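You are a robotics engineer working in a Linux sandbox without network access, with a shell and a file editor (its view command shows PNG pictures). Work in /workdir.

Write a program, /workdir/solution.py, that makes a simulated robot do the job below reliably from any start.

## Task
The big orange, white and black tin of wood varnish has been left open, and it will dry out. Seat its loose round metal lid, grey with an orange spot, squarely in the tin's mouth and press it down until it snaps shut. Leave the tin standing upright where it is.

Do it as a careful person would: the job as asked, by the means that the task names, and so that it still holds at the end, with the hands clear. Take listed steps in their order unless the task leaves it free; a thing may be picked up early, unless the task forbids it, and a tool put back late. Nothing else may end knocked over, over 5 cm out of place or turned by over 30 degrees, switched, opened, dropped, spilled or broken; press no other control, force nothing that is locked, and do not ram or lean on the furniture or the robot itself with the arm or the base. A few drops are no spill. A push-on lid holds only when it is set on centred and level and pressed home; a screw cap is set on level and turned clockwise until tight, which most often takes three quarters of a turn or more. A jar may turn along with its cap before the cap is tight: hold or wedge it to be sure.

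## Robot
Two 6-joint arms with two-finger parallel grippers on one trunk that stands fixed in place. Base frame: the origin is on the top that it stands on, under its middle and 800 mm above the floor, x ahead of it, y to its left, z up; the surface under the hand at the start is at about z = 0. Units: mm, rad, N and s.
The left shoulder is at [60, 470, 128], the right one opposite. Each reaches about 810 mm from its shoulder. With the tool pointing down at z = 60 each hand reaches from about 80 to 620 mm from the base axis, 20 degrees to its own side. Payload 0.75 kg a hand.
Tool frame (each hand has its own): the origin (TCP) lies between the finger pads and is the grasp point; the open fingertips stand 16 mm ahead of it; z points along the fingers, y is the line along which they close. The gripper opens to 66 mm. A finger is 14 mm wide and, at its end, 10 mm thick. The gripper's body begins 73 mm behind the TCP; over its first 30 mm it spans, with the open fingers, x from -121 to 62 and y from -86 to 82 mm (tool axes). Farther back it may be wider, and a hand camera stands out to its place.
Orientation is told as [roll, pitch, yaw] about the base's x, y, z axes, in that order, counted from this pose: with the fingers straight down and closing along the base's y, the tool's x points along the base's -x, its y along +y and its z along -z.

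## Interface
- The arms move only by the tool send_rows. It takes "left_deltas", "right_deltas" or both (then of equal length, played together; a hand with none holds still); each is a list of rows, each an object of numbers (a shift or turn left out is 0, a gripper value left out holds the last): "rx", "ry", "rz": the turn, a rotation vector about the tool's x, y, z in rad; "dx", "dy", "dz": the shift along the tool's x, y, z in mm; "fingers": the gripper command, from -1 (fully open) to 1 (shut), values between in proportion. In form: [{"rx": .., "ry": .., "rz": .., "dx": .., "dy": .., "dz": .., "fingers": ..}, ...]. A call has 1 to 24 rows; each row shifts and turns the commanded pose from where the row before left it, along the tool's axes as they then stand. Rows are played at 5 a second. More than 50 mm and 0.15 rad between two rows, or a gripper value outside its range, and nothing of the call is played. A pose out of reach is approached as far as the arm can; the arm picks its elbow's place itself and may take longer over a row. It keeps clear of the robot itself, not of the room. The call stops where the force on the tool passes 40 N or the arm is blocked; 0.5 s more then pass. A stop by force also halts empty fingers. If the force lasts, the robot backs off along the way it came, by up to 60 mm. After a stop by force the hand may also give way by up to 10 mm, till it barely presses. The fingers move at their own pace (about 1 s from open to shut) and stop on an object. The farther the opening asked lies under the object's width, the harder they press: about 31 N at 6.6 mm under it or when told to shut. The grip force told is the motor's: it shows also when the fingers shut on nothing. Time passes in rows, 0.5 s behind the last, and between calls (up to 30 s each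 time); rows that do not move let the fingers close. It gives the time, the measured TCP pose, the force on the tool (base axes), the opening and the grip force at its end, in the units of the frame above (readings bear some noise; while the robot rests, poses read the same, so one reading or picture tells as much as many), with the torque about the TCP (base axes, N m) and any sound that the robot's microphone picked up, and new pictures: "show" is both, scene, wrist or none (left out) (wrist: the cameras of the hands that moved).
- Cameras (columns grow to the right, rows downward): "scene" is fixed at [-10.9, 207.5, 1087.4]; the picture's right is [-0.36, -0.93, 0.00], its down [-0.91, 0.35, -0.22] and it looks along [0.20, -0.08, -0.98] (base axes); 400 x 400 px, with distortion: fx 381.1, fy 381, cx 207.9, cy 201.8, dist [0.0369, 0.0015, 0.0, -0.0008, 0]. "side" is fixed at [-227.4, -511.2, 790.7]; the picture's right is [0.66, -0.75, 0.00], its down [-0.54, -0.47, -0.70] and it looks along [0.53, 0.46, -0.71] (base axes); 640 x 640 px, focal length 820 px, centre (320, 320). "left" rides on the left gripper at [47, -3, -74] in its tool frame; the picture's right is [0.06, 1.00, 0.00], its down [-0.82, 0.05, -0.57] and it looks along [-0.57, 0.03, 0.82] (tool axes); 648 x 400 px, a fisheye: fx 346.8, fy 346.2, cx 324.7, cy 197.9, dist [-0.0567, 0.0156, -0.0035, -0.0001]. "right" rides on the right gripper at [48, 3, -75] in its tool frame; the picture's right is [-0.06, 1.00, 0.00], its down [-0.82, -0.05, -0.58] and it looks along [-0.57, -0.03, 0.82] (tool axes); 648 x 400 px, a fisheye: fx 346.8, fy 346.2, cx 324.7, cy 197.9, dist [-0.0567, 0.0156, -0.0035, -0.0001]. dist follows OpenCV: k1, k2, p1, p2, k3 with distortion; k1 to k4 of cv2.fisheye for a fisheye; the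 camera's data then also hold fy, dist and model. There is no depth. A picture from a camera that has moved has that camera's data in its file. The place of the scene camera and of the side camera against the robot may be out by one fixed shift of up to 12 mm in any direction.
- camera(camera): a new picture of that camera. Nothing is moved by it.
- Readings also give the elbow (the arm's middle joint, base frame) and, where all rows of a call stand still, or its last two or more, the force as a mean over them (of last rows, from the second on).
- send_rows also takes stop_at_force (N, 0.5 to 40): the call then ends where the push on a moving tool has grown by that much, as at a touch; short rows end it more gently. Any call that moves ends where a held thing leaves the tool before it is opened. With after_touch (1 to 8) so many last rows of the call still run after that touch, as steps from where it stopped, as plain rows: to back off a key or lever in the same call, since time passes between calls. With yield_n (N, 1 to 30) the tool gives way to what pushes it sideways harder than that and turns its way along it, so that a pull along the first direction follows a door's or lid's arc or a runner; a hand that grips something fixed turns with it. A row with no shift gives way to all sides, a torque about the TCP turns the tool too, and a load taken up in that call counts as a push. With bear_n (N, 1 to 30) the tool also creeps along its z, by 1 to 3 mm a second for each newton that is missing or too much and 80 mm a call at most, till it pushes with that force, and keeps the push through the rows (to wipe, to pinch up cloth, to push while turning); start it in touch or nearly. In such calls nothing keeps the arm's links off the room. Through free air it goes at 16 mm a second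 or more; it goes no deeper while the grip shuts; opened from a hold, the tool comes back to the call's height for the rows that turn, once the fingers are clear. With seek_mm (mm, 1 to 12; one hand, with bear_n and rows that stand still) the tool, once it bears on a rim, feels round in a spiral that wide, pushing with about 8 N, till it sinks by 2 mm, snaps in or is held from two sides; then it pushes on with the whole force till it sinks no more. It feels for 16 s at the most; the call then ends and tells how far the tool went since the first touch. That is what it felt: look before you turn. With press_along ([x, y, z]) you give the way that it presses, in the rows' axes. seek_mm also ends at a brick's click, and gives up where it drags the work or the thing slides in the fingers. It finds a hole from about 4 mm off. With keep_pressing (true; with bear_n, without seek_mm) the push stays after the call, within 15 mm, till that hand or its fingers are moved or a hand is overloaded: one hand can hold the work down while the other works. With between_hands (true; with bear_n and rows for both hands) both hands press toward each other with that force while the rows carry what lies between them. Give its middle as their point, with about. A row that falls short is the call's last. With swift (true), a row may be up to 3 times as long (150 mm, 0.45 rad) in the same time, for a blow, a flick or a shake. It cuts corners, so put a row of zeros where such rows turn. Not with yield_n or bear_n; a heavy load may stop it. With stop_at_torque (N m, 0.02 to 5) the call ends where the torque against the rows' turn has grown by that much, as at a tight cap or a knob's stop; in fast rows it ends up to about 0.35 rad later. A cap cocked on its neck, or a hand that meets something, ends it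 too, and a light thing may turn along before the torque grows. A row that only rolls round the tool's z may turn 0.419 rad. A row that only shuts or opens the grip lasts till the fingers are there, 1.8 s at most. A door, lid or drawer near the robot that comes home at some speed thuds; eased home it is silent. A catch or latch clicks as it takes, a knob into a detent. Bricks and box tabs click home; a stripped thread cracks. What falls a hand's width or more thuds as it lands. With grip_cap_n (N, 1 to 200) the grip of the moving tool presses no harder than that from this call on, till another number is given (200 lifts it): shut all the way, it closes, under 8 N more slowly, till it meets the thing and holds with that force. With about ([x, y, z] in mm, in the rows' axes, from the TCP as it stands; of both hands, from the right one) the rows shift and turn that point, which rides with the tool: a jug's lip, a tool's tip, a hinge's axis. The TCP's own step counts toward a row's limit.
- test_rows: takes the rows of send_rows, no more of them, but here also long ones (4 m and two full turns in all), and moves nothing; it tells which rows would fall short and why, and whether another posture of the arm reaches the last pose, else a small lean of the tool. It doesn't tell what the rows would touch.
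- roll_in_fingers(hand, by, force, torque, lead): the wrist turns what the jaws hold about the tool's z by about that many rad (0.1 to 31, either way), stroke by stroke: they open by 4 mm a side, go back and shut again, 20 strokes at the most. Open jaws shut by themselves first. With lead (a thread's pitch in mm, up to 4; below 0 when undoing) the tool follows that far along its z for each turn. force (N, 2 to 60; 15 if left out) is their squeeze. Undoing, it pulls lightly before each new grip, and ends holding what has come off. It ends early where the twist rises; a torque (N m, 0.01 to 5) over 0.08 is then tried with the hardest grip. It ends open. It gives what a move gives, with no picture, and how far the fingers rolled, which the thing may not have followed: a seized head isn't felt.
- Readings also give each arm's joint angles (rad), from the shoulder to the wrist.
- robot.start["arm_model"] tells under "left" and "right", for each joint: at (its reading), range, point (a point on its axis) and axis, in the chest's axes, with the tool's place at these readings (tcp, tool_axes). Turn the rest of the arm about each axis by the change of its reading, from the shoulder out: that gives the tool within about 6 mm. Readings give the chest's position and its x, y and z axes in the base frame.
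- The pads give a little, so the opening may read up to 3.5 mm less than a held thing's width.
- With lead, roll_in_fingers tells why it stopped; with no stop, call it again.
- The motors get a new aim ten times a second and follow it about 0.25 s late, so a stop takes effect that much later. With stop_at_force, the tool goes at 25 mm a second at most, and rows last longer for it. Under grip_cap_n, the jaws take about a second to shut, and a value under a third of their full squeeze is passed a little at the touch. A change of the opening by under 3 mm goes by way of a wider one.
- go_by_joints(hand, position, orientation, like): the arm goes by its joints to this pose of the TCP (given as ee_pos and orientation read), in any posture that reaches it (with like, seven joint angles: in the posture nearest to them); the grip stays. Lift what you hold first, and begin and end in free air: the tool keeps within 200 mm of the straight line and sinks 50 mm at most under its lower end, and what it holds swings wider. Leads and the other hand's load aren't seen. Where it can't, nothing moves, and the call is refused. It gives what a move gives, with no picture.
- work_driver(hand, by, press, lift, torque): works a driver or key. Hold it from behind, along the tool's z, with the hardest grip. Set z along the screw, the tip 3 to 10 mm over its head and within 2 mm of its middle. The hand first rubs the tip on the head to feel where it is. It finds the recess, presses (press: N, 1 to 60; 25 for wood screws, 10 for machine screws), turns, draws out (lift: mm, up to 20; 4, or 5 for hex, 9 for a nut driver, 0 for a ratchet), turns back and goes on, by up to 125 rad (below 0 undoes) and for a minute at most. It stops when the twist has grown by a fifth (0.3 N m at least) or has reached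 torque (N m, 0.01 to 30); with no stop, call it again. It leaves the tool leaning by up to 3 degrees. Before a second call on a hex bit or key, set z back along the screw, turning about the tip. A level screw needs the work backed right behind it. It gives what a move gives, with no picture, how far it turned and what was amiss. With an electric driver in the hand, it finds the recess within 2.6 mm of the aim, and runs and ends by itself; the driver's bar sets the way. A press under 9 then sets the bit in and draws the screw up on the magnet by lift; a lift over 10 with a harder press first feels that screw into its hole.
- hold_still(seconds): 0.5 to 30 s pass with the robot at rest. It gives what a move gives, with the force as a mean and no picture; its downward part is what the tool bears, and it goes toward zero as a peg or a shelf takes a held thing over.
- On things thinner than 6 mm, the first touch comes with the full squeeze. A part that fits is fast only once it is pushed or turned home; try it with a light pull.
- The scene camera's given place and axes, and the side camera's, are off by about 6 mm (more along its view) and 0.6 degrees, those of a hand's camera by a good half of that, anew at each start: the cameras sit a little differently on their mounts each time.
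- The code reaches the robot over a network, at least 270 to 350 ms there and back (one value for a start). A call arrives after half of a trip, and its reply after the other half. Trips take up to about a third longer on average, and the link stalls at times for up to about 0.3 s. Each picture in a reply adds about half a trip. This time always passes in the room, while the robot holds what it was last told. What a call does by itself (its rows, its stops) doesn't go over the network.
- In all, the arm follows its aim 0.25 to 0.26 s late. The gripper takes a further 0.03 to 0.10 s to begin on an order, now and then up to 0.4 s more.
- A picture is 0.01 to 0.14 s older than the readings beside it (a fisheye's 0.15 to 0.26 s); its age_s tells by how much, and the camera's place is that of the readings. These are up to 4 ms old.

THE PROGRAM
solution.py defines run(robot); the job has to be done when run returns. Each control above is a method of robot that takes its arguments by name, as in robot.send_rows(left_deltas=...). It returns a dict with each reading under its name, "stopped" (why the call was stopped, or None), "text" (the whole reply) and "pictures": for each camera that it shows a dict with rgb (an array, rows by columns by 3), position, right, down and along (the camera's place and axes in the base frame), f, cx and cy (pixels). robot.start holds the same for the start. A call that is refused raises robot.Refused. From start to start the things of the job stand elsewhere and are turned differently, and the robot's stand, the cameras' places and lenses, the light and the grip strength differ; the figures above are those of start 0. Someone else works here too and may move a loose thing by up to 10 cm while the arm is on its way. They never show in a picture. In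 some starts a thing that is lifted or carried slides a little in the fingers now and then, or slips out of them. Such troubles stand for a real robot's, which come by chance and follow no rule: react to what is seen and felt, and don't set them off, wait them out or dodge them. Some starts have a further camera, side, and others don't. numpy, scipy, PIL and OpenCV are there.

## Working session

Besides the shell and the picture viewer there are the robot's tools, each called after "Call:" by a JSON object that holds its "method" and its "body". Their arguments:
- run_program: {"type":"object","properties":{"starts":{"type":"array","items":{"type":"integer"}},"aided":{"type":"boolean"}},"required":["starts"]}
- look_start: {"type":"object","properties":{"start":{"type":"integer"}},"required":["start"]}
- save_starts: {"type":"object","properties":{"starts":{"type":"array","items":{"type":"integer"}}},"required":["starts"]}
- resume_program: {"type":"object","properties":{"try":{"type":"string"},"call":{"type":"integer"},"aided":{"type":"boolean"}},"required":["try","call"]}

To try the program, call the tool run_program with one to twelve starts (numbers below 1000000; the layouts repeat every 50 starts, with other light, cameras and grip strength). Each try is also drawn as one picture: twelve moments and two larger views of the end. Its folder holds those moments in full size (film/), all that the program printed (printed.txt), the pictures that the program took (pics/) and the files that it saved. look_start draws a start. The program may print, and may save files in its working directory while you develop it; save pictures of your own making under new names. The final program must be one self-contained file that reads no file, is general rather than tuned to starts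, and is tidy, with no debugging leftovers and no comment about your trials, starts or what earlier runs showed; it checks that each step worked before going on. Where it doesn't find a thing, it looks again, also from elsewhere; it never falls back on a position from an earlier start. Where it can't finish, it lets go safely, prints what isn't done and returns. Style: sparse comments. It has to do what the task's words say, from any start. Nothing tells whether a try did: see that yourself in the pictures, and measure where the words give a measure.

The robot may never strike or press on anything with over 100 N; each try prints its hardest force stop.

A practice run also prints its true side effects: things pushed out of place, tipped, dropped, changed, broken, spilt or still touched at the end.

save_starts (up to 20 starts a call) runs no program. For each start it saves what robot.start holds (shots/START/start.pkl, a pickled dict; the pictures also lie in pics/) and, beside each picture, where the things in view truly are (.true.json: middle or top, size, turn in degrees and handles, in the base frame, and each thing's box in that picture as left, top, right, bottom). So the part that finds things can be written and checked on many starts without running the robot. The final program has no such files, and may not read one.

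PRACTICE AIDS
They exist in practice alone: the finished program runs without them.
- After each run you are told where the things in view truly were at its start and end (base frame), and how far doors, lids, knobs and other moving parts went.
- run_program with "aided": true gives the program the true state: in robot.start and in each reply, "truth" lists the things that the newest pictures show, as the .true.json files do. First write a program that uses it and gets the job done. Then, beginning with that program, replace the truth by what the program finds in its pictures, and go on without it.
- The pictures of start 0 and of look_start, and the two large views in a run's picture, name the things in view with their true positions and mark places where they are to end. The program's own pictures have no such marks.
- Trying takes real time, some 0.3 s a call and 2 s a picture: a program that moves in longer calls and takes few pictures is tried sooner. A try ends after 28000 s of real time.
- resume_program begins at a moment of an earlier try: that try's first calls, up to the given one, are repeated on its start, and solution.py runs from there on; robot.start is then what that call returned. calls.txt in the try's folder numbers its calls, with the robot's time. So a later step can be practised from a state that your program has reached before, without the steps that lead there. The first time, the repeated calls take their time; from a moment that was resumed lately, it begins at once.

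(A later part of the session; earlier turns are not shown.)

Call:
{"method": "run_program", "body": {"starts": [18,7,14,4], "aided": true}}

```text
start 18: the program ran to its end; ended at 216 s after 88 calls; force stops 1, the hardest at 50 N; side effects: none; picture: runs/019_start18/film.png
truly, at the start (base frame, mm): wood varnish tin middle [91.0, -203.0, 59.0], turned -59.0 degrees; lid of the green paint middle [270.0, 45.0, 45.0], turned 180.0 degrees; lid of the blue paint middle [350.0, 45.0, 45.0], turned 180.0 degrees; pot of green paint middle [270.0, 45.0, 24.0], turned 180.0 degrees; pot of blue paint middle [350.0, 45.0, 24.0], turned 180.0 degrees; lid of the red paint middle [430.0, 45.0, 45.0], turned 180.0 degrees; rinsing glass middle [265.0, 155.0, 46.0], turned 180.0 degrees; pot of red paint middle [430.0, 45.0, 24.0], turned 180.0 degrees; red art brush middle [425.0, 115.0, 5.0], turned 3.0 degrees; stirring stick middle [480.0, -5.0, 2.0], turned -4.0 degrees; blue art brush middle [430.0, 155.0, 5.0], turned -3.0 degrees; lid middle [200.0, -205.0, 2.0], turned 180.0 degrees; model table middle [310.0, 275.0, 51.0], turned 172.0 degrees; red elbow wire middle [557.0, -152.0, 147.0]; teach arm upper link middle [563.0, -142.0, 127.0], turned to -0.0 degrees (shut 0.0, open 60.0); teach arm fore link middle [554.0, -168.0, 90.0], turned to 0.0 degrees (shut 0.0, open 100.0)
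truly, at the end (base frame, mm): wood varnish tin middle [82.0, -200.0, 59.0], turned -58.0 degrees; model table middle [310.0, 275.0, 51.0], turned 172.0 degrees; paint mixing cup middle [260.0, 385.0, 23.0], turned 180.0 degrees; beeswax block middle [275.0, 490.0, 11.0], turned -85.0 degrees; plywood offcut middle [385.0, 500.0, 5.0], turned 160.0 degrees; plywood offcut middle [410.0, 445.0, 5.0], turned -145.0 degrees; sponge middle [275.0, 605.0, 16.0]; sanding block middle [425.0, 610.0, 15.0], turned -176.0 degrees; battery charger middle [520.0, 500.0, 14.0], turned -90.0 degrees; small wooden chair middle [627.0, -581.0, 165.0], turned 174.0 degrees; model stool middle [480.0, 240.0, 38.0], turned -168.0 degrees; lid middle [83.0, -200.0, 119.0], turned 155.0 degrees; rinsing glass middle [265.0, 155.0, 46.0], turned 180.0 degrees; turntable plate middle [623.0, -591.0, 72.0], turned to 0.0 degrees (shut 0.0, open 90.0); red elbow wire middle [557.0, -152.0, 147.0]; teach arm fore link middle [554.0, -168.0, 90.0], turned to 0.0 degrees (shut 0.0, open 100.0)
truly, parts that move: teach arm upper link turns from 0 (shut) to 60 (open) degrees: -0 at the start, -0 to -0 on the way, -0 at the end; teach arm fore link turns from 0 (shut) to 100 (open) degrees: 0 at the start, 0 to 0 on the way, 0 at the end; teach arm hand turns from 0 (shut) to 110 (open) degrees: 0 at the start, 0 to 0 on the way, 0 at the end; turntable plate turns from 0 (shut) to 90 (open) degrees: 0 at the start, 0 to 0 on the way, 0 at the end
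prepare 10 off [-0.  -0.1 -0.6 -2.3  0.1  3.8]
survey 12 F [107.2  -2.    3. ] t1 home [-0.4 -0.2] | [109.  -2.   2.] t0
look_close 13 fix [4.3 1.8 2.8] 0.89
raise_flat 29 open 2.5
STOP 34 stopped in row 1 (right hand): the force on the tool passed its limit at 50 N (the readings are from after the stop); the commanded pose is 
lay 34 
Setback: the arm was stopped: stopped in row 1 (right hand): the force on the tool passed its limit at 50 N (the readings are from after the stop); the commanded pose is now the measured one
survey 36 F [  3.8  -1.4 120. ] t3 home [-7.4 -7.9] | [ 14.  -9. 119.] t0
look_close 38 fix [0.6 1.4 0.9] 0.84
centre 41 
survey 42 F [  5.6  -4.  120. ] t2 home [-16.2  -1. ] | [  6.  -5. 119.] t0
look_close 43 fix [-0.2  1.4  1.2] 0.81
HEARD 45 snap
centre 46 
survey 47 F [ -0.    0.3 120. ] t6 home [-17.7   3.3] | [  1.   0. 119.] t0
drag 54 
survey 55 F [ -0.3   1.2 120. ] t6 home [-11.4   3.2] | [  1.   0. 119.] t0
drag 61 
survey 62 F [  0.4   0.7 120. ] t1 home [-9.9  3.1] | [  1.   0. 119.] t0
drag 69 
survey 70 F [  0.4   1.  120. ] t3 home [-8.1  2.5] | [  1.   0. 119.] t0
drag 77 
survey 78 F [  0.3   0.9 120. ] t3 home [-7.9  2.2] | [  1.   0. 119.] t0
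drag 85 
survey 86 F [  0.3   1.  120. ] t2 home [-7.5  2.2] | [  1.   0. 119.] t0
The lid is shut.

start 7: the program ran to its end; ended at 221 s after 90 calls; force stops 1, the hardest at 51 N; side effects: none; picture: runs/019_start7/film.png
truly, at the start (base frame, mm): wood varnish tin middle [118.0, -207.0, 59.0], turned -39.0 degrees; sanding block middle [425.0, 510.0, 15.0], turned -176.0 degrees; plywood offcut middle [385.0, 400.0, 5.0], turned 160.0 degrees; sponge middle [275.0, 505.0, 16.0]; plywood offcut middle [410.0, 345.0, 5.0], turned -145.0 degrees; battery charger middle [520.0, 400.0, 14.0], turned -90.0 degrees; beeswax block middle [275.0, 390.0, 11.0], turned -85.0 degrees; battery charger plug middle [628.0, 515.0, 78.0], turned -90.0 degrees; battery charger cord middle [574.0, 492.0, 11.0]; paint mixing cup middle [260.0, 285.0, 23.0], turned -180.0 degrees; model table middle [310.0, 175.0, 51.0], turned 172.0 degrees; lid middle [200.0, -305.0, 2.0], turned 180.0 degrees; teach arm upper link middle [563.0, -242.0, 127.0], turned to -0.0 degrees (shut 0.0, open 60.0); model stool middle [480.0, 140.0, 38.0], turned -168.0 degrees; teach arm fore link middle [554.0, -267.0, 90.0], turned to 0.0 degrees (shut 0.0, open 100.0); lid of the green paint middle [270.0, -55.0, 45.0], turned 180.0 degrees
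truly, at the end (base frame, mm): wood varnish tin middle [112.0, -199.0, 59.0], turned -37.0 degrees; sponge middle [275.0, 505.0, 16.0]; beeswax block middle [275.0, 390.0, 11.0], turned -85.0 degrees; plywood offcut middle [385.0, 400.0, 5.0], turned 160.0 degrees; sanding block middle [425.0, 510.0, 15.0], turned -176.0 degrees; paint mixing cup middle [260.0, 285.0, 23.0], turned -180.0 degrees; plywood offcut middle [410.0, 345.0, 5.0], turned -145.0 degrees; model table middle [310.0, 175.0, 51.0], turned 172.0 degrees; teach arm upper link middle [563.0, -242.0, 127.0], turned to -0.0 degrees (shut 0.0, open 60.0); teach arm fore link middle [554.0, -267.0, 90.0], turned to 0.0 degrees (shut 0.0, open 100.0); lid middle [112.0, -199.0, 119.0], turned -170.0 degrees; battery charger middle [520.0, 400.0, 14.0], turned -90.0 degrees; battery charger plug middle [628.0, 515.0, 78.0], turned -90.0 degrees; teach arm hand middle [549.0, -251.0, 38.0], turned to 0.0 degrees (shut 0.0, open 110.0); battery charger cord middle [574.0, 492.0, 11.0]; small wooden chair middle [627.0, -681.0, 165.0], turned 174.0 degrees
truly, parts that move: teach arm upper link turns from 0 (shut) to 60 (open) degrees: -0 at the start, -0 to -0 on the way, -0 at the end; teach arm fore link turns from 0 (shut) to 100 (open) degrees: 0 at the start, 0 to 0 on the way, 0 at the end; teach arm hand turns from 0 (shut) to 110 (open) degrees: 0 at the start, 0 to 0 on the way, 0 at the end; teach arm swivel turns from 0 (shut) to -45 (open) degrees: -0 at the start, -0 to -0 on the way, -0 at the end
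prepare 7 off [-0.  -0.4 -0.7  0.2  2.3  1.9]
survey 9 F [ 80.  -99.7   3. ] t0 home [-0.6 -2.7] | [ 82. -98.   2.] t0
drag 18 
survey 19 F [ 73.  -88.9   3. ] t0 home [-0.6 -2.6] | [ 75. -87.   2.] t0
look_close 20 fix [ 6.2  7.8 -1.2] 0.90
raise_flat 36 open 2.3
STOP 42 stopped in row 1 (right hand): the force on the tool passed its limit at 51 N (the readings are from after the stop); the commanded pose is 
lay 42 
Setback: the arm was stopped: stopped in row 1 (right hand): the force on the tool passed its limit at 51 N (the readings are from after the stop); the commanded pose is now the measured one
survey 44 F [ 14.4 -18.5 120. ] t4 home [-13.7  11.3] | [ 16. -20. 119.] t0
look_close 45 fix [1.9 2.7 0.2] 0.57
centre 48 
survey 49 F [ -0.7  -0.2 120. ] t3 home [-14.5  15.7] | [  0.  -1. 119.] t0
HEARD 55 snap
press 56 
survey 57 F [  0.2  -0.4 120. ] t6 home [-16.1  16.9] | [  0.   0. 119.] t0
drag 64 
survey 65 F [ -1.2   0.1 120. ] t7 home [-6.4  8. ] | [  0.   0. 119.] t0
drag 71 
survey 72 F [  0.5   0.3 120. ] t7 home [-7.3  6.5] | [  0.   0. 119.] t0
drag 79 
survey 80 F [ -0.2  -0.5 120. ] t7 home [-6.1  6.6] | [  0.   0. 119.] t0
drag 87 
survey 88 F [ -0.6   0.7 120. ] t3 home [-5.9  4.9] | [  0.   0. 119.] t0
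The lid is shut.

start 14: the program ran to its end; ended at 334 s after 71 calls; force stops 0; side effects: none; picture: runs/019_start14/film.png
truly, at the start (base frame, mm): wood varnish tin middle [158.0, -190.0, 59.0], turned -92.0 degrees; model table middle [310.0, 375.0, 51.0], turned 172.0 degrees; small wooden chair middle [627.0, -481.0, 165.0], turned 174.0 degrees; model stool middle [480.0, 340.0, 38.0], turned -168.0 degrees; plywood offcut middle [410.0, 545.0, 5.0], turned -145.0 degrees; paint mixing cup middle [260.0, 485.0, 23.0], turned 180.0 degrees; plywood offcut middle [385.0, 600.0, 5.0], turned 160.0 degrees; turntable plate middle [623.0, -491.0, 72.0], turned to 0.0 degrees (shut 0.0, open 90.0); beeswax block middle [275.0, 590.0, 11.0], turned -85.0 degrees; battery charger middle [520.0, 600.0, 14.0], turned -90.0 degrees; blue art brush middle [430.0, 255.0, 5.0], turned -3.0 degrees; rinsing glass middle [265.0, 255.0, 46.0], turned 180.0 degrees; sanding block middle [425.0, 710.0, 15.0], turned -176.0 degrees; charging lead middle [603.0, 360.0, 2.0]; stubby brush middle [712.0, -473.0, 82.0], turned -142.0 degrees; red art brush middle [425.0, 215.0, 5.0], turned 3.0 degrees
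truly, at the end (base frame, mm): wood varnish tin middle [158.0, -190.0, 59.0], turned -92.0 degrees; model table middle [310.0, 375.0, 51.0], turned 172.0 degrees; paint mixing cup middle [260.0, 485.0, 23.0], turned 180.0 degrees; model stool middle [480.0, 340.0, 38.0], turned -168.0 degrees; beeswax block middle [275.0, 590.0, 11.0], turned -85.0 degrees; rinsing glass middle [265.0, 255.0, 46.0], turned 180.0 degrees; plywood offcut middle [410.0, 545.0, 5.0], turned -145.0 degrees; plywood offcut middle [385.0, 600.0, 5.0], turned 160.0 degrees; small wooden chair middle [627.0, -481.0, 165.0], turned 174.0 degrees; blue art brush middle [430.0, 255.0, 5.0], turned -3.0 degrees; sponge middle [275.0, 705.0, 16.0]; turntable plate middle [623.0, -491.0, 72.0], turned to 0.0 degrees (shut 0.0, open 90.0); lid of the green paint middle [270.0, 145.0, 45.0], turned 180.0 degrees; battery charger middle [520.0, 600.0, 14.0], turned -90.0 degrees; lid of the blue paint middle [350.0, 145.0, 45.0], turned 180.0 degrees; red art brush middle [425.0, 215.0, 5.0], turned 3.0 degrees
truly, parts that move: turntable plate turns from 0 (shut) to 90 (open) degrees: 0 at the start, 0 to 0 on the way, 0 at the end; teach arm fore link turns from 0 (shut) to 100 (open) degrees: 0 at the start, 0 to 0 on the way, 0 at the end; teach arm upper link turns from 0 (shut) to 60 (open) degrees: -0 at the start, -0 to -0 on the way, -0 at the end; teach arm hand turns from 0 (shut) to 110 (open) degrees: 0 at the start, 0 to 0 on the way, 0 at the end
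prepare 7 off [-0.  -0.3 -0.8 -0.1 -0.5  2.3]
survey 21 
Setback: the lid is nowhere to be seen
survey 38 
Setback: the lid is nowhere to be seen
survey 53 
Setback: the lid is nowhere to be seen
survey 69 
Setback: the lid is nowhere to be seen
Not done.

start 4: the program ran to its end; ended at 209 s after 68 calls; force stops 0; side effects: none; picture: runs/019_start4/film.png
truly, at the start (base frame, mm): wood varnish tin middle [143.0, -152.0, 59.0], turned 91.0 degrees; lid of the green paint middle [270.0, 145.0, 45.0], turned 180.0 degrees; lid middle [267.0, -54.0, 2.0], turned 84.0 degrees; lid of the blue paint middle [350.0, 145.0, 45.0], turned 180.0 degrees; pot of green paint middle [270.0, 145.0, 24.0], turned 180.0 degrees; pot of blue paint middle [350.0, 145.0, 24.0], turned 180.0 degrees; lid of the red paint middle [430.0, 145.0, 45.0], turned 180.0 degrees; red elbow wire middle [557.0, -52.0, 147.0]; pot of red paint middle [430.0, 145.0, 24.0], turned 180.0 degrees; teach arm upper link middle [563.0, -42.0, 127.0], turned to -0.0 degrees (shut 0.0, open 60.0); teach arm fore link middle [554.0, -68.0, 90.0], turned to 0.0 degrees (shut 0.0, open 100.0); stirring stick middle [480.0, 95.0, 2.0], turned -4.0 degrees; rinsing glass middle [265.0, 255.0, 46.0], turned 180.0 degrees; teach arm hand middle [549.0, -51.0, 38.0], turned to 0.0 degrees (shut 0.0, open 110.0); teach arm swivel middle [587.0, -17.0, 85.0], turned to -0.0 degrees (shut 0.0, open -45.0); small wooden chair middle [627.0, -481.0, 165.0], turned 174.0 degrees
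truly, at the end (base frame, mm): wood varnish tin middle [122.0, -160.0, 59.0], turned 95.0 degrees; model table middle [310.0, 375.0, 51.0], turned 172.0 degrees; paint mixing cup middle [260.0, 485.0, 23.0], turned 180.0 degrees; beeswax block middle [275.0, 590.0, 11.0], turned -85.0 degrees; model stool middle [480.0, 340.0, 38.0], turned -168.0 degrees; small wooden chair middle [627.0, -481.0, 165.0], turned 174.0 degrees; plywood offcut middle [410.0, 545.0, 5.0], turned -145.0 degrees; rinsing glass middle [265.0, 255.0, 46.0], turned 180.0 degrees; turntable plate middle [623.0, -491.0, 72.0], turned to 0.0 degrees (shut 0.0, open 90.0); blue art brush middle [430.0, 255.0, 5.0], turned -3.0 degrees; battery charger middle [520.0, 600.0, 14.0], turned -90.0 degrees; sanding block middle [425.0, 710.0, 15.0], turned -176.0 degrees; lid of the green paint middle [270.0, 145.0, 45.0], turned 180.0 degrees; lid of the blue paint middle [350.0, 145.0, 45.0], turned 180.0 degrees; red art brush middle [425.0, 215.0, 5.0], turned 3.0 degrees; lid of the red paint middle [430.0, 145.0, 45.0], turned 180.0 degrees
truly, parts that move: teach arm upper link turns from 0 (shut) to 60 (open) degrees: -0 at the start, -0 to -0 on the way, -0 at the end; teach arm fore link turns from 0 (shut) to 100 (open) degrees: 0 at the start, 0 to 0 on the way, 0 at the end; teach arm hand turns from 0 (shut) to 110 (open) degrees: 0 at the start, 0 to 0 on the way, 0 at the end; teach arm swivel turns from 0 (shut) to -45 (open) degrees: -0 at the start, -0 to -0 on the way, -0 at the end; turntable plate turns from 0 (shut) to 90 (open) degrees: 0 at the start, 0 to 0 on the way, 0 at the end
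prepare 8 off [ 0.  -0.5 -0.4 -0.9  2.8  1.5]
survey 9 B [125.2  97.3   3. ] t0 home [-0.9 -0.6] | [124.  98.   2.] t180
drag 17 
survey 18 B [110.9  40.4   3. ] t0 home [-0.7  0.1] | [110.  42.   2.] t180
look_close 19 fix [0.7 1.1 1. ] 0.88
raise_flat 33 open 2.3
STOP 36 stopped in row 16 (right hand): the held thing left the tool; the commanded pose is now the measured one
lay 36 
Setback: the arm was stopped: stopped in row 16 (right hand): the held thing left the tool; the commanded pose is now the measured one
survey 41 B [ 94.7 139.6  16.4] t1 home [-21.8  -8.2] | [ 96. 154.   2.] t180
drag 48 
survey 50 B [118.6  47.1   3. ] t1 home [-21.4  -7.8] | [118.  48.   2.] t180
drag 57 
survey 58 B [109.7  29.3   3. ] t0 home [-21.3  -7.9] | [109.  30.   2.] t180
look_close 59 
raise_flat 59 open 48.0
Setback: the lid isn't where it was
survey 61 B [109.8  29.3   3. ] t0 home [-21.5  -7.6] | [109.  30.   2.] t180
look_close 62 
raise_flat 62 open 48.1
Setback: the lid isn't where it was
survey 64 B [109.8  29.4   3. ] t0 home [-21.5  -7.8] | [109.  30.   2.] t180
look_close 65 
raise_flat 65 open 47.9
Setback: the lid isn't where it was
Not done.
```

```bash
cd /workdir && ls && wc -l src/* && cat dev/b.sh && cat src/a_geo.py src/b_arm.py
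```

```text
__pycache__
dev
pics
runs
shots
solution.py
src
start0
   74 src/a_geo.py
  171 src/b_arm.py
  153 src/c_see.py
  123 src/d_find.py
  108 src/e_hand.py
  421 src/f_job.py
 1050 total
#!/bin/bash
# b.sh [extra dev files]: builds solution.py from src/ plus dev extras
cd /workdir/dev; cat ../src/[a-z]_*.py "$@" > /workdir/solution.py; python3 -m py_compile /workdir/solution.py
import copy
import itertools
from collections import namedtuple

import cv2
import numpy as np
from scipy.optimize import least_squares
from scipy.spatial.transform import Rotation

UP = np.array([0.0, 0.0, 1.0])
TIN_R, TIN_H = 53.0, 117.0
LID_R, LID_T = 52.0, 4.0
SPOT_R, EDGE_R, FACE_Z = 16.1, 49.6, 3.0
MOUTH_R, RIM_R, BODY_R, FOOT_R = 45.7, 53.2, 51.9, 52.0
BAND_Z = -3.8
TIP_X, TIP_Z, TIP_T = 3.5, 17.0, 8.3
TIP = np.array([TIP_X, 0, TIP_Z])
MAX_OPEN = 66.0
POST_R = 55.0
SAFE_Z = 160.0


class Setback(Exception):
    """A step did not go as planned; the job goes on from a fresh look."""


def unit(v):
    v = np.asarray(v, float)
    return v / np.linalg.norm(v)


def flat(v):
    return np.array([v[0], v[1], 0.0])


def heading(angle):
    return np.array([np.cos(angle), np.sin(angle), 0.0])


def bearing(v):
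    return np.arctan2(v[1], v[0])


def apart(a, b):
    return float(np.hypot(a[0] - b[0], a[1] - b[1]))


def turn(vector):
    return Rotation.from_rotvec(vector).as_matrix()


def turn_of(R):
    return Rotation.from_matrix(R).as_rotvec()


def frame(z, x):
    z = unit(z)
    x = unit(np.asarray(x, float) - z * np.dot(x, z))
    return np.column_stack([x, np.cross(z, x), z])


def facing(normal):
    """The smallest turn that takes the vertical to a normal."""
    x, y, z = normal
    k = 1 / (1 + z)
    return np.array([[1 - k * x * x, -k * x * y, x], [-k * x * y, 1 - k * y * y, y], [-x, -y, z]])


def tipped(direction, degrees):
    """Straight down, swung toward a level direction."""
    a = np.radians(degrees)
    return direction * np.sin(a) - UP * np.cos(a)


def block(xs, ys, zs):
    axes = [np.linspace(a, b, int((b - a) / 25) + 2) for a, b in (xs, ys, zs)]
    return np.stack(np.meshgrid(*axes), -1).reshape(-1, 3)


HAND_BODY = np.vstack([
    block((-38, 38), (-86, 86), (-100, -73)),
    block((35, 62), (-14, 14), (-90, -62)),
    block((-121, -40), (-25, 25), (-140, -85)),
    block((-35, 35), (-35, 35), (-260, -100)),
])


def hand_points(width):
    fingers = [(x, side * y, TIP_Z - d)
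               for d in (0, 8, 16, 28, 42, 57, 75) for side in (-1, 1)
               for x in (-2 - 0.17 * d, TIP_X, 9 + 0.33 * d)
               for y in (width / 2, width / 2 + TIP_T + 0.47 * min(d, 57))]
    return np.vstack([fingers, HAND_BODY])


class Arm:
    """One arm: its kinematics, and moves that allow for the lag of its joints."""

    PLAY = np.array([3.5, 17.5, 9.0, 4.0, 5.0, 4.5]) / 1000
    LOW = np.array([-2.9, -1.55, -1.2, -2.98, 0.15, -2.98])
    HIGH = np.array([2.9, 1.35, 1.25, 2.98, 2.16, 2.98])
    FLANGE = np.array([[0.0, 0, 1], [0, 1, 0], [-1, 0, 0]])

    def __init__(self, robot, side):
        self.robot, self.side, self.reply = robot, side, robot.start
        model = robot.start["arm_model"][side]
        joints = np.array(model["point"])
        self.shoulder = joints[1] + robot.start["chest position"]
        self.upper = np.linalg.norm(joints[3] - joints[1])
        self.fore = np.linalg.norm(joints[5] - joints[3])
        self.hand = np.linalg.norm(model["tcp"] - joints[5])
        self.offset = np.zeros(6)  # the true joint angles less those read
        self.bias = np.zeros(6)
        self.width = MAX_OPEN
        self.heard = ""
        self.anchor()

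    def anchor(self):
        self.sent = self.told(self.reply)
        self.aim = self.joints()
        self.slack = np.zeros(6)

    def read(self, name):
        return self.reply[f"{self.side}_{name}"]

    def told(self, reply):
        R = Rotation.from_euler("xyz", reply[f"{self.side}_orientation"]).as_matrix()
        return np.array(reply[f"{self.side}_ee_pos"], float), R @ np.diag([-1.0, 1, -1])

    def joints(self, reply=None):
        return self.ik(*self.told(reply or self.reply)) + self.offset

    def pose(self, reply=None):
        return self.fk(self.joints(reply))

    def goal(self):
        return self.fk(self.aim)

    def links(self, q):
        swing = turn([0, 0, q[0]])
        elbow = self.shoulder + swing @ turn([0, q[1], 0])[:, 2] * self.upper
        fore = swing @ turn([0, q[1] + q[2], 0])
        R = fore @ Rotation.from_euler("XYX", q[3:]).as_matrix() @ self.FLANGE
        return elbow, elbow + fore[:, 0] * self.fore, R

    def fk(self, q):
        _, wrist, R = self.links(q)
        return wrist + R[:, 2] * self.hand, R

    def ik(self, p, R):
        a, b = self.upper, self.fore
        w = p - R[:, 2] * self.hand - self.shoulder
        d = np.clip(np.linalg.norm(w), 20, a + b - 0.01)
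        q0 = bearing(w)
        q1 = np.arctan2(np.hypot(w[0], w[1]), w[2]) - np.arccos((a * a + d * d - b * b) / (2 * a * d))
        q2 = np.arcsin((a * a + b * b - d * d) / (2 * a * b))
        G = (turn([0, 0, q0]) @ turn([0, q1 + q2, 0])).T @ R @ self.FLANGE.T
        bend = np.arccos(np.clip(G[0, 0], -1, 1))
        return np.array([q0, q1, q2, np.arctan2(G[1, 0], -G[2, 0]), bend, np.arctan2(G[0, 1], G[0, 2])])

    def margin(self, q):
        both = np.array([q, q - self.offset])
        return min((both - self.LOW).min(), (self.HIGH - both).min())

    def rows_to(self, p, R):
        q = self.ik(p, R)
        self.slack = np.clip(self.slack + (q - self.aim) / 0.0005, -1, 1)
        self.aim = q
        p, R = self.fk(q - self.offset + self.PLAY * self.slack + self.bias)
        p0, R0 = self.sent
        spin = turn_of(R0.T @ R)
        n = int(max(np.linalg.norm(p - p0) / 49, np.linalg.norm(spin) / 0.148)) + 1
        self.sent = p, R
        rows = []
        for k in range(n):
            step = np.r_[(R0 @ turn(spin * k / n)).T @ (p - p0) / n, spin / n]
            rows.append(dict(zip(("dx", "dy", "dz", "rx", "ry", "rz"), map(float, step))))
        return rows

    def follow(self, poses, width=None, wait=0, touching=False, show=None, **options):
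        """Plays poses, one a row. Moves in free air teach the bias of the joints."""
        rows = [row for p, R in poses for row in self.rows_to(p, R)]
        rows += [{"dx": 0.0} for _ in range(wait)]
        if width is not None:
            self.width = width
            rows[0]["fingers"] = float(1 - 2 * width / MAX_OPEN)
        while rows:
            part, rows = rows[:24], rows[24:]
            if show and not rows:
                options["show"] = show
            self.reply = self.robot.send_rows(**{f"{self.side}_deltas": part}, **options)
            self.heard += str(self.reply.get("heard") or "")
            if self.reply["stopped"]:
                self.anchor()
                raise Setback(f"the arm was stopped: {self.reply['stopped']}")
        if poses and not touching:
            self.bias = np.clip(self.bias + 0.7 * (self.aim - self.joints()), -0.03, 0.03)

    def line(self, p, R=None, step=30.0, start=None):
        p0, R0 = start or self.goal()
        spin = turn_of(R0.T @ (R0 if R is None else R))
        n = int(max(np.linalg.norm(p - p0) / step, np.linalg.norm(spin) / min(0.12, step / 100))) + 1
        return [(p0 + (p - p0) * k / n, R0 @ turn(spin * k / n)) for k in range(1, n + 1)]

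    def sweep(self, p, R, step=30.0, start=None):
        """A straight way for the TCP, with the tool turning the way the joints allow."""
        p0, R0 = start or self.goal()
        q0, q1 = self.ik(p0, R0), self.ik(p, R)
        n = int(max(np.linalg.norm(p - p0) / step, np.linalg.norm(q1 - q0) * 250 / step)) + 1
        return [(p0 + (p - p0) * s, self.fk(q0 + (q1 - q0) * s)[1]) for s in np.linspace(0, 1, n + 1)]

    def move(self, p, R=None, step=30.0, **options):
        self.follow(self.line(np.asarray(p, float), R, step), **options)

    def shift(self, by, step=30.0, **options):
        self.move(self.goal()[0] + by, None, step, **options)

    def grip(self, width, **options):
        rows = int(abs(width - self.read("opening")) / 13) + 3
        self.follow([], width=width, wait=rows, **options)

    def lag(self):
        return self.goal()[0] - self.pose()[0]

    def give(self):
        """How far the tool stays behind its goal for each newton that it presses down with."""
        elbow, wrist, _ = self.links(self.aim)
        p = self.goal()[0]
        levers = [apart(p, joint) for joint in (self.shoulder, elbow, wrist)]
        return float(np.square(levers) @ (1 / np.array([265e3, 227e3, 37e3])))

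    def touch_down(self, reach):
        """Sinks in short steps until the tool rests on something, and makes that its goal."""
        enough = np.clip(3.5 * self.give(), 1.2, 2.6)
        lags, forces = [self.lag()[2]], [self.read("ft_force")[2]]
        for _ in range(int(reach / (0.8 * enough))):
            self.shift(-UP * 0.8 * enough, touching=True)
            lags.append(self.lag()[2])
            forces.append(self.read("ft_force")[2])
            if max(lags) - lags[-1] > enough or forces[-1] - np.median(forces[:-1]) > 7:
                self.aim = self.ik(self.pose()[0], self.goal()[1])
                return
        raise Setback("the fingers found nothing under them")
```

```bash
cd /workdir && cat src/f_job.py
```

```text
def tin_room(points, top):
    """How far the nearest of some points is from the tin."""
    points = points.reshape(-1, 3) - top
    return np.maximum(np.hypot(points[:, 0], points[:, 1]) - TIN_R, points[:, 2]).min()


def held_at(point, place, R):
    """The pose that has a point of the tool at a place."""
    return place - R @ point, R


class Lever:
    """Poses for raising a flat lid about its foot, the edge that rests against the tin."""

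    WIDTH = 48.0
    OUTER, BETWEEN, INNER = WIDTH / 2 + TIP_T, 0.0, -WIDTH / 2
    SPAN = 2 * LID_R

    def __init__(self, tin, toward, side):
        self.toward, self.side = toward, side
        self.foot = flat(tin) - toward * (TIN_R + 0.5)

    def pose(self, rise, lean, reach=SPAN, part=OUTER, push=0.0):
        R = frame(tipped(self.toward, lean), self.side * np.cross(UP, self.toward))
        place = self.foot + self.toward * push + reach * tipped(-self.toward, 90 + rise)
        return held_at(TIP + [0, self.side * part, 0], place, R)

    def arc(self, rises):
        """The outer corner of one finger pushes all the way, so that the lid stays clamped."""
        knots = [0, 2, 15, 30, 45, 60]
        columns = [-4, -4, -4, -4, 5, 25], [104, 104, 104, 104, 103, 102], [7, 9, 14, 18, 19, 19]
        poses = []
        for rise in rises:
            lean, reach, push = (np.interp(rise, knots, column) for column in columns)
            poses.append(self.pose(rise, lean, reach, push=push))
        return poses

    def outline(self):
        return [self.pose(0, -4, self.SPAN + 15), self.pose(45, 5, push=19), self.pose(82, 48, push=15),
                self.pose(48, 44, self.SPAN - 22, self.INNER, 15)]

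    def corner(self, pose, part=OUTER):
        return pose[0] + pose[1] @ (TIP + [0, self.side * part, 0]) - self.foot


class Job:
    BITE = 22.0  # how far the fingers reach in over the lid's edge
    PINCH = 24.0

    def __init__(self, robot):
        self.robot = robot
        self.arm = Hand(robot, "right")
        self.dice = np.random.default_rng(0)
        self.setbacks = 0
        self.tin = self.home = self.table = self.hint = None
        self.scene_shift = np.zeros(3)
        self.touched = False
        self.spot_side = 1

    def cost(self, poses, width):
        cost = self.arm.strain(poses, width)
        if np.isfinite(cost) and self.table:
            points = self.arm.points(poses, width).reshape(-1, 3)
            cost += max(0, 20 - self.table.room(points[points[:, 2] < 20])) / 4
            cost += max(0, 10 - self.table.room(points[points[:, 2] < 60])) / 8
        return cost + 0.1 * np.linalg.norm(self.arm.ik(*poses[0]) - self.arm.aim)

    def best(self, plans, purpose):
        """The cheapest of some (cost, plan) pairs; after setbacks the choice varies."""
        plans = [(cost + 0.15 * self.setbacks * self.dice.random(), plan) for cost, plan in plans if np.isfinite(cost)]
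        if not plans:
            raise Setback(f"no way to {purpose}")
        return min(plans, key=lambda pair: pair[0])[1]

    def scene(self):
        return View(self.robot.camera(camera="scene")["pictures"]["scene"], self.scene_shift)

    def look(self, target, direction, distance, across=None):
        plans = []
        for roll in np.radians(np.arange(0, 360, 20)):
            pose = self.arm.aimed(target, direction, distance, roll)
            askew = 0 if across is None else abs(heading(roll) @ across) / 50
            plans.append((self.cost([pose], MAX_OPEN) + askew, pose))
        self.arm.travel(*self.best(plans, "look"), width=MAX_OPEN, wait=2, show="wrist")
        return self.arm.view()

    def look_down(self):
        other = self.tin if self.hint is None else self.hint
        return self.look(flat(self.tin + other) / 2 + UP * 60, -UP, 300, flat(other - self.tin))

    def look_from(self, azimuth, slant=35):
        return self.look(flat(self.tin) + UP * 70, tipped(-heading(np.radians(azimuth)), slant), 280)

    def note_tin(self, centre):
        """A move that the robot can't have caused gives the tin a new home."""
        centre = flat(centre) + UP * TIN_H
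        if self.home is not None and apart(centre, self.tin) > (45 if self.touched else 10):
            self.home = self.home + centre - self.tin
        self.tin, self.touched = centre, False

    def scan(self):
        """With the hand out of the way, finds the tin, a hint of the lid and the bare table."""
        self.arm.travel(*self.arm.rest())
        view, middle = self.scene(), np.array([250, -100, TIN_H])
        tin = find_tin(view, middle, 400, 1, 0.01, False)[0] or find_tin(view, middle, 400, 1, 0.01)[0]
        places = [np.array([x, y, TIN_H]) for x in (170, 380) for y in (-250, -70, 110)]
        while not tin and places:
            place = places.pop(0)
            tin = find_tin(self.look(place, -UP, 300), place, 160, 36, 0.1)[0]
        if not tin:
            raise Setback("the tin is nowhere to be seen")
        self.note_tin(tin.centre)
        lid = find_lying(view, self.tin, self.tin, 320, 1, 0.01)
        self.hint = lid.centre if lid else None
        self.table = Table(view, self.tin, lid)

    def prepare(self):
        """Clears the other hand away, and calibrates the working arm on the tin."""
        other, arm = Hand(self.robot, "left"), self.arm
        other.travel(*other.rest())
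        self.scan()
        covered = bool(find_tin(self.look_down(), self.tin, 66, 36, 0.1)[1])
        replies = [arm.reply]
        for azimuth in (-75, -15, 45):
            self.look_from(azimuth)
            replies.append(arm.reply)
        arm.find_mount(replies)
        tin = self.tin
        for lift, lean in ((36, 0.1), (12, 0.04), (12, 0.03), (12, 0.03)):
            tin, spread = arm.find_offsets(replies, tin, covered, lift, lean)
        if spread > 4 + self.setbacks:
            raise Setback("the looks at the tin don't agree")
        self.scene_shift = self.scene_shift + tin - self.tin
        self.hint = None if self.hint is None else self.hint + tin - self.tin
        self.table.view.eye = self.table.view.eye + tin - self.tin
        self.tin = self.home = tin

    def survey(self):
        """A fresh look at the tin and the lid. Returns the lid."""
        for again in (False, True):
            if again:
                self.scan()
            view = self.look_down()
            tin, lid = find_tin(view, self.tin, 110, 12, 0.04)
            if not tin:
                continue
            self.note_tin(tin.centre)
            lid = lid or find_lying(view, tin.centre, tin.centre, 280, 12, 0.02)
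            if lid:
                lid = lid._replace(centre=flat(lid.centre) + UP * (FACE_Z + TIN_H * is_on_tin(lid)))
            lid = lid or self.look_around()
            if lid:
                self.hint = lid.centre
                return lid
        raise Setback("the lid is nowhere to be seen")

    def look_around(self):
        for azimuth in (-20, 50, -85, 110, -150):
            try:
                view = self.look_from(azimuth, 45)
            except Setback:
                continue
            tin = find_tin(view, self.tin, 25, 12, 0.04, False)[0]
            top = tin.centre if tin else self.tin
            lid = (find_leaning(view, top, LID_FACE) or find_lying(view, top, top, 280, 12, 0.02)
                   or find_leaning(view, top, LID_BACK))
            if lid:
                return lid._replace(centre=lid.centre + self.tin - top)
        return None

    def look_close(self, lid, pose, width):
        """Finds the lid once more from the posture that will touch it."""
        self.arm.travel(*pose, width=width, wait=2, show="wrist")
        view = self.arm.view()
        if is_leaning(lid):
            found = refit_leaning(view, lid)
        else:
            found = (find_face if lid.edges is LID_FACE else find_back)(view, lid.centre, 20, 12, 0.02)
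        if not found:
            raise Setback("the lid isn't where it was")
        return found

    def levers(self, azimuth):
        for side in (1, -1):
            lever = Lever(self.tin, -heading(azimuth), side)
            yield self.cost(lever.outline(), Lever.WIDTH), lever

    def round_tin(self, lid, azimuth):
        """The way for a flat lid's middle to a place next to the tin."""
        start, away = bearing(lid.centre - self.tin), apart(lid.centre, self.tin)
        swing = (azimuth - start + np.pi) % (2 * np.pi) - np.pi
        steps = np.linspace(0, 1, int((abs(swing) * 130 + abs(away - 110)) / 8) + 2)
        bulge = min(1, abs(swing)) * max(0, 130 - away)
        return [flat(self.tin) + heading(start + swing * s) * (away + (110 - away) * s + bulge * np.sin(np.pi * s))
                for s in steps], swing

    def take_flat(self, lid):
        """Raises the lid where it lies if that is a good place for it, or else draws it to one."""
        start, away = bearing(lid.centre - self.tin), apart(lid.centre, self.tin)
        plans = []
        for azimuth in start + np.radians(np.arange(-170, 180, 10)):
            way, swing = self.round_tin(lid, azimuth)
            cost, lever = min(self.levers(azimuth), key=lambda pair: pair[0])
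            ready = abs(swing) < 0.01 and away < 122
            if not ready:
                room = self.table.room(np.array(way[1:])) - LID_R
                cost += 1 + abs(swing) + np.clip(8 - room, 0, 30) / 6
            plans.append((cost, (ready, lever, way)))
        ready, lever, way = self.best(plans, "raise the lid")
        if ready:
            self.raise_flat(lid, lever)
        else:
            self.drag([place + UP * LID_T for place in way], 5)
            self.hint = way[-1]

    def drag(self, way, force):
        """Presses the shut fingers on a thing and draws it along a way."""
        arm, plans = self.arm, []
        outs = [unit(flat(place - self.tin)) for place in way] if way[0][2] < TIN_H else [heading(0)] * len(way)
        for lean in (0, 12, 24):
            for roll in np.radians(np.arange(0, 360, 30)):
                turns = [frame(tipped(-out, lean), turn(UP * roll) @ out) for out in outs]
                poses = [held_at(TIP, place, R) for place, R in zip(way, turns)]
                poses = [(p + UP * (way[0][2] - low), R)
                         for (p, R), low in zip(poses, arm.points(poses, 0)[..., 2].min(1))]
                if way[0][2] > TIN_H or tin_room(arm.points(poses, 0), self.tin) > 12:
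                    plans.append((self.cost(poses[::4] + poses[-1:], 0) + lean / 40, poses))
        poses = self.best(plans, "draw it along")
        arm.travel(poses[0][0] + UP * 25, poses[0][1], width=0)
        arm.shift(-UP * 17, step=10)
        arm.touch_down(25)
        sink = arm.goal()[0][2] - poses[0][0][2] - max(2.5, force * arm.give())
        self.touched = True
        arm.follow([(p + UP * sink, R) for p, R in poses], touching=True)
        arm.shift(UP * 30, step=10)

    def raise_flat(self, lid, lever):
        """Swings the lid up against the tin, lets it sink back onto the other finger and grips it."""
        arm = self.arm
        landing = apart(lid.centre, self.tin) - TIN_R + LID_R + 8
        p, R = lever.pose(0, -4, landing)
        fix = self.look_close(lid, (p + UP * 50, R), Lever.WIDTH).centre - lid.centre
        lever.foot = lever.foot + fix
        arm.move(p + fix + UP * 9, R, step=12)
        arm.touch_down(20)
        lever.foot[2] += lever.corner(arm.pose())[2]
        self.touched = True
        arm.move(*lever.arc([0])[0], step=4, touching=True)
        arm.follow(lever.arc(np.interp(np.arange(1, 13), [0, 4, 8, 12], [0, 2, 15, 30])), touching=True)
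        corner = lever.corner(arm.pose())
        slid = corner @ lever.toward + np.sqrt(Lever.SPAN ** 2 - corner[2] ** 2) + 1.5
        arm.follow(lever.arc(np.linspace(32.5, 60, 12)), touching=True)
        lever.foot = lever.foot + lever.toward * slid
        reach = min(np.linalg.norm(lever.corner(arm.pose())), Lever.SPAN) - 2.5
        arm.follow([lever.pose(60 + 22 * s, 25 + 21 * s, reach) for s in np.arange(1, 9) / 8])
        for _ in range(2):
            arm.move(*lever.pose(65, 48, Lever.SPAN + 1, Lever.BETWEEN), step=4, wait=1)
        arm.move(*lever.pose(48, 44, Lever.SPAN - self.BITE, Lever.INNER), step=5)
        arm.move(*lever.pose(48, 42, Lever.SPAN - self.BITE, Lever.BETWEEN), step=5, width=0, wait=4, touching=True)
        self.lift(UP * 40 - lever.toward * 30, lever.side if lid.edges is LID_FACE else -lever.side,
                  TIP + [0, 0, LID_R - self.BITE])

    def pinch(self, lid, top, side, flip, entry, pitch, splay):
        """Poses to look at a leaning lid, to start, to meet its edge and to grip it; and its middle in the hand."""
        level = unit(np.cross(UP, lid.normal))
        edge, back = (side * level * np.cos(a) + np.cross(lid.normal, level) * np.sin(a)
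                      for a in np.radians([entry, pitch]))
        z = -back * np.cos(np.radians(splay)) - lid.normal * np.sin(np.radians(splay))
        R = frame(z, flip * np.cross(lid.normal, back))
        p = lid.centre + edge * LID_R + lid.normal * 4.5 - R @ TIP
        grip = p + z * self.BITE
        ease = np.clip(3 - tin_room(grip + hand_points(self.PINCH) @ R.T, top), 0, 12) * 1.3
        reach = self.BITE * back - LID_R * edge
        poses = [(p - z * 30 + lid.normal * 75, R), (p - z * 20, R), (p, R), (grip + lid.normal * ease, R)]
        return poses, TIP + [reach @ R[:, 0], 0, -reach @ back], ease

    def take_leaning(self, lid):
        """Pinches a leaning lid by its side, where the tin curves away behind it."""
        arm, plans = self.arm, []
        for plan in itertools.product((1, -1), (1, -1), (20, 30, 40), (40, 50, 60, 70), (0, 10, 20)):
            poses, _, ease = self.pinch(lid, self.tin, *plan)
            entry, pitch, splay = plan[2:]
            room = tin_room(arm.points(poses[2:3], self.PINCH), self.tin)
            if room > 2 and pitch - entry <= 40 and arm.points(poses, self.PINCH)[..., 2].min() > 30:
                cost = max(0, 7 - room) / 3 + ease / 6 + splay / 20 + (pitch - entry) / 40
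                plans.append((cost + self.cost(poses, self.PINCH), plan))
        plan = self.best(plans, "pinch the lid")
        found = self.look_close(lid, self.pinch(lid, self.tin, *plan)[0][0], self.PINCH)
        (_, start, edge, grip), middle, _ = self.pinch(found, self.tin + found.centre - lid.centre, *plan)
        arm.move(start[0] - start[1][:, 2] * 10, start[1], step=15)
        arm.move(*start, step=5)
        self.touched = True
        arm.follow(arm.line(*edge, step=6) + arm.line(*grip, step=5, start=edge), touching=True)
        arm.grip(0)
        side = np.sign(grip[1][:, 1] @ lid.normal)
        self.lift(UP * 25 + flat(lid.normal) * 30, side if lid.edges is LID_FACE else -side, middle)

    def lift(self, by, spot_side, middle):
        self.arm.shift(by, step=8, wait=1)
        if not self.arm.holds():
            raise Setback("the fingers didn't get the lid")
        self.spot_side = spot_side
        self.arm.load = middle + ring(LID_R, 0, ANY).at[:, [0, 2, 1]]

    def lay_pose(self, top, out, pitch):
        """Holds the lid just over the rim, as near the middle as the lower finger allows."""
        z = tipped(-out, 90 - pitch)
        R = frame(z, self.spot_side * np.cross(UP, z))
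        middle = self.arm.load.mean(0)
        jut, edge = unit(flat(R @ (TIP - middle))), (self.arm.load - middle) @ R.T
        fingers = np.vstack([hand_points(width) for width in (4, 20, 36)]) @ R.T
        for offset in range(10, 46):
            over_rim = np.linalg.norm(edge + jut * offset, axis=1) > MOUTH_R - 3
            p = top + jut * offset + UP * (LID_T / 2 + 2.5 - edge[over_rim, 2].min()) - R @ middle
            if tin_room(p + fingers, top) > 4:
                break
        return p, R

    def lay(self):
        """Lays the held lid on the tin, spot up and jutting out toward the hand."""
        arm, plans = self.arm, []
        for azimuth in np.radians(np.arange(0, 360, 15)):
            for pitch in (13, 17, 21):
                p, R = self.lay_pose(self.tin, heading(azimuth), pitch)
                poses = [(p + heading(azimuth) * 55 + UP * 45 + R[:, 0] * 15, R), (p, R)]
                plans.append((self.cost(poses, 54) + pitch / 8, (poses[0], heading(azimuth), pitch)))
        hover, out, pitch = self.best(plans, "lay the lid on")
        arm.travel(*hover, wait=2, show="wrist")
        p, R = arm.pose()
        tin = find_tin(arm.view().without(p + arm.load @ R.T, 6), self.tin, 60, 12, 0.04, False)[0]
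        if not tin or not arm.holds():
            raise Setback("the tin isn't where it was")
        self.note_tin(tin.centre)
        p, R = self.lay_pose(tin.centre, out, pitch)
        arm.move(p + UP * 14, R, step=12)
        self.touched = True
        arm.move(p, R, step=4, touching=True)
        arm.load = arm.load[:0]
        for width in (20, 38, 56):
            arm.grip(width)
        arm.shift(out * 40, step=8)
        self.hint = None

    def centre(self, lid):
        """The open fingers push the lid until they meet the tin, and so square it with the rim."""
        arm, plans = self.arm, []
        meet = np.sqrt(TIN_R ** 2 - (MAX_OPEN / 2) ** 2)
        offset = apart(lid.centre, self.tin)
        for swerve in (0, -0.3, 0.3):
            out = heading(bearing(lid.centre - self.tin) + swerve)
            for flip, lead in ((1, -4.0), (-1, 13.0)):
                p, R = held_at([lead, 0, TIP_Z], self.tin + out * meet - UP * 11, frame(-UP, flip * out))
                poses = [(p + out * (offset + 14) + UP * 55, R), (p + out * (offset + 14), R), (p - out * 3, R)]
                plans.append((self.cost(poses, MAX_OPEN) + 4 * abs(swerve) + 0.7 * (flip < 0), poses))
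        hover, start, end = self.best(plans, "centre the lid")
        fix = self.look_close(lid, hover, MAX_OPEN).centre - lid.centre
        arm.move(start[0] + fix, step=12)
        self.touched = True
        arm.move(end[0] + fix, step=3, wait=1, touching=True)
        arm.shift(unit(start[0] - end[0]) * 14, step=4)
        self.hint = None

    def press(self, lid):
        arm = self.arm
        poses = [held_at(TIP, lid.centre + UP * 25, frame(-UP, heading(roll))) for roll in np.arange(12) * np.pi / 6]
        arm.travel(*self.best([(self.cost([pose], 0), pose) for pose in poses], "press the lid"), width=0)
        arm.shift(-UP * 17, step=10)
        arm.touch_down(25)
        rest = arm.goal()[0]
        self.touched = True
        for force in (8, 14, 20, 26, 32):
            arm.move(rest - UP * force * arm.give(), step=2, wait=1, touching=True)
            if self.snapped():
                break
        arm.move(rest + UP * 25, step=6)
        if not self.snapped():
            raise Setback("the lid didn't snap")

    def snapped(self):
        return "snap" in self.arm.heard

    def step(self):
        """Does the next thing that the job needs. Returns True when nothing is left to do."""
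        if self.home is None:
            self.prepare()
        if self.arm.holds() and len(self.arm.load):
            self.lay()
            return False
        self.arm.load = self.arm.load[:0]
        lid = self.survey()
        if is_leaning(lid):
            self.take_leaning(lid)
        elif not is_on_tin(lid):
            self.take_flat(lid)
        elif not self.snapped():
            self.centre(lid) if apart(lid.centre, self.tin) > 2.5 else self.press(lid)
        elif apart(self.tin, self.home) > 8:
            back = self.home - self.tin
            start = lid.centre - unit(back) * 20
            self.drag([start + back * s for s in np.linspace(0, 1, 10)], 16)
        else:
            return True
        return False

    def do(self):
        done = False
        for _ in range(24):
            try:
                done = self.step()
            except Setback as setback:
                print(f"Setback: {setback}")
                self.setbacks += 1
                self.arm.shift(-self.arm.goal()[1][:, 2] * 40, step=10)
            if done or self.setbacks > 3:
                break
        self.arm.travel(*self.arm.rest())
        print("The lid is shut." if done else "Not done.")


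def run(robot):
    Job(robot).do()
```

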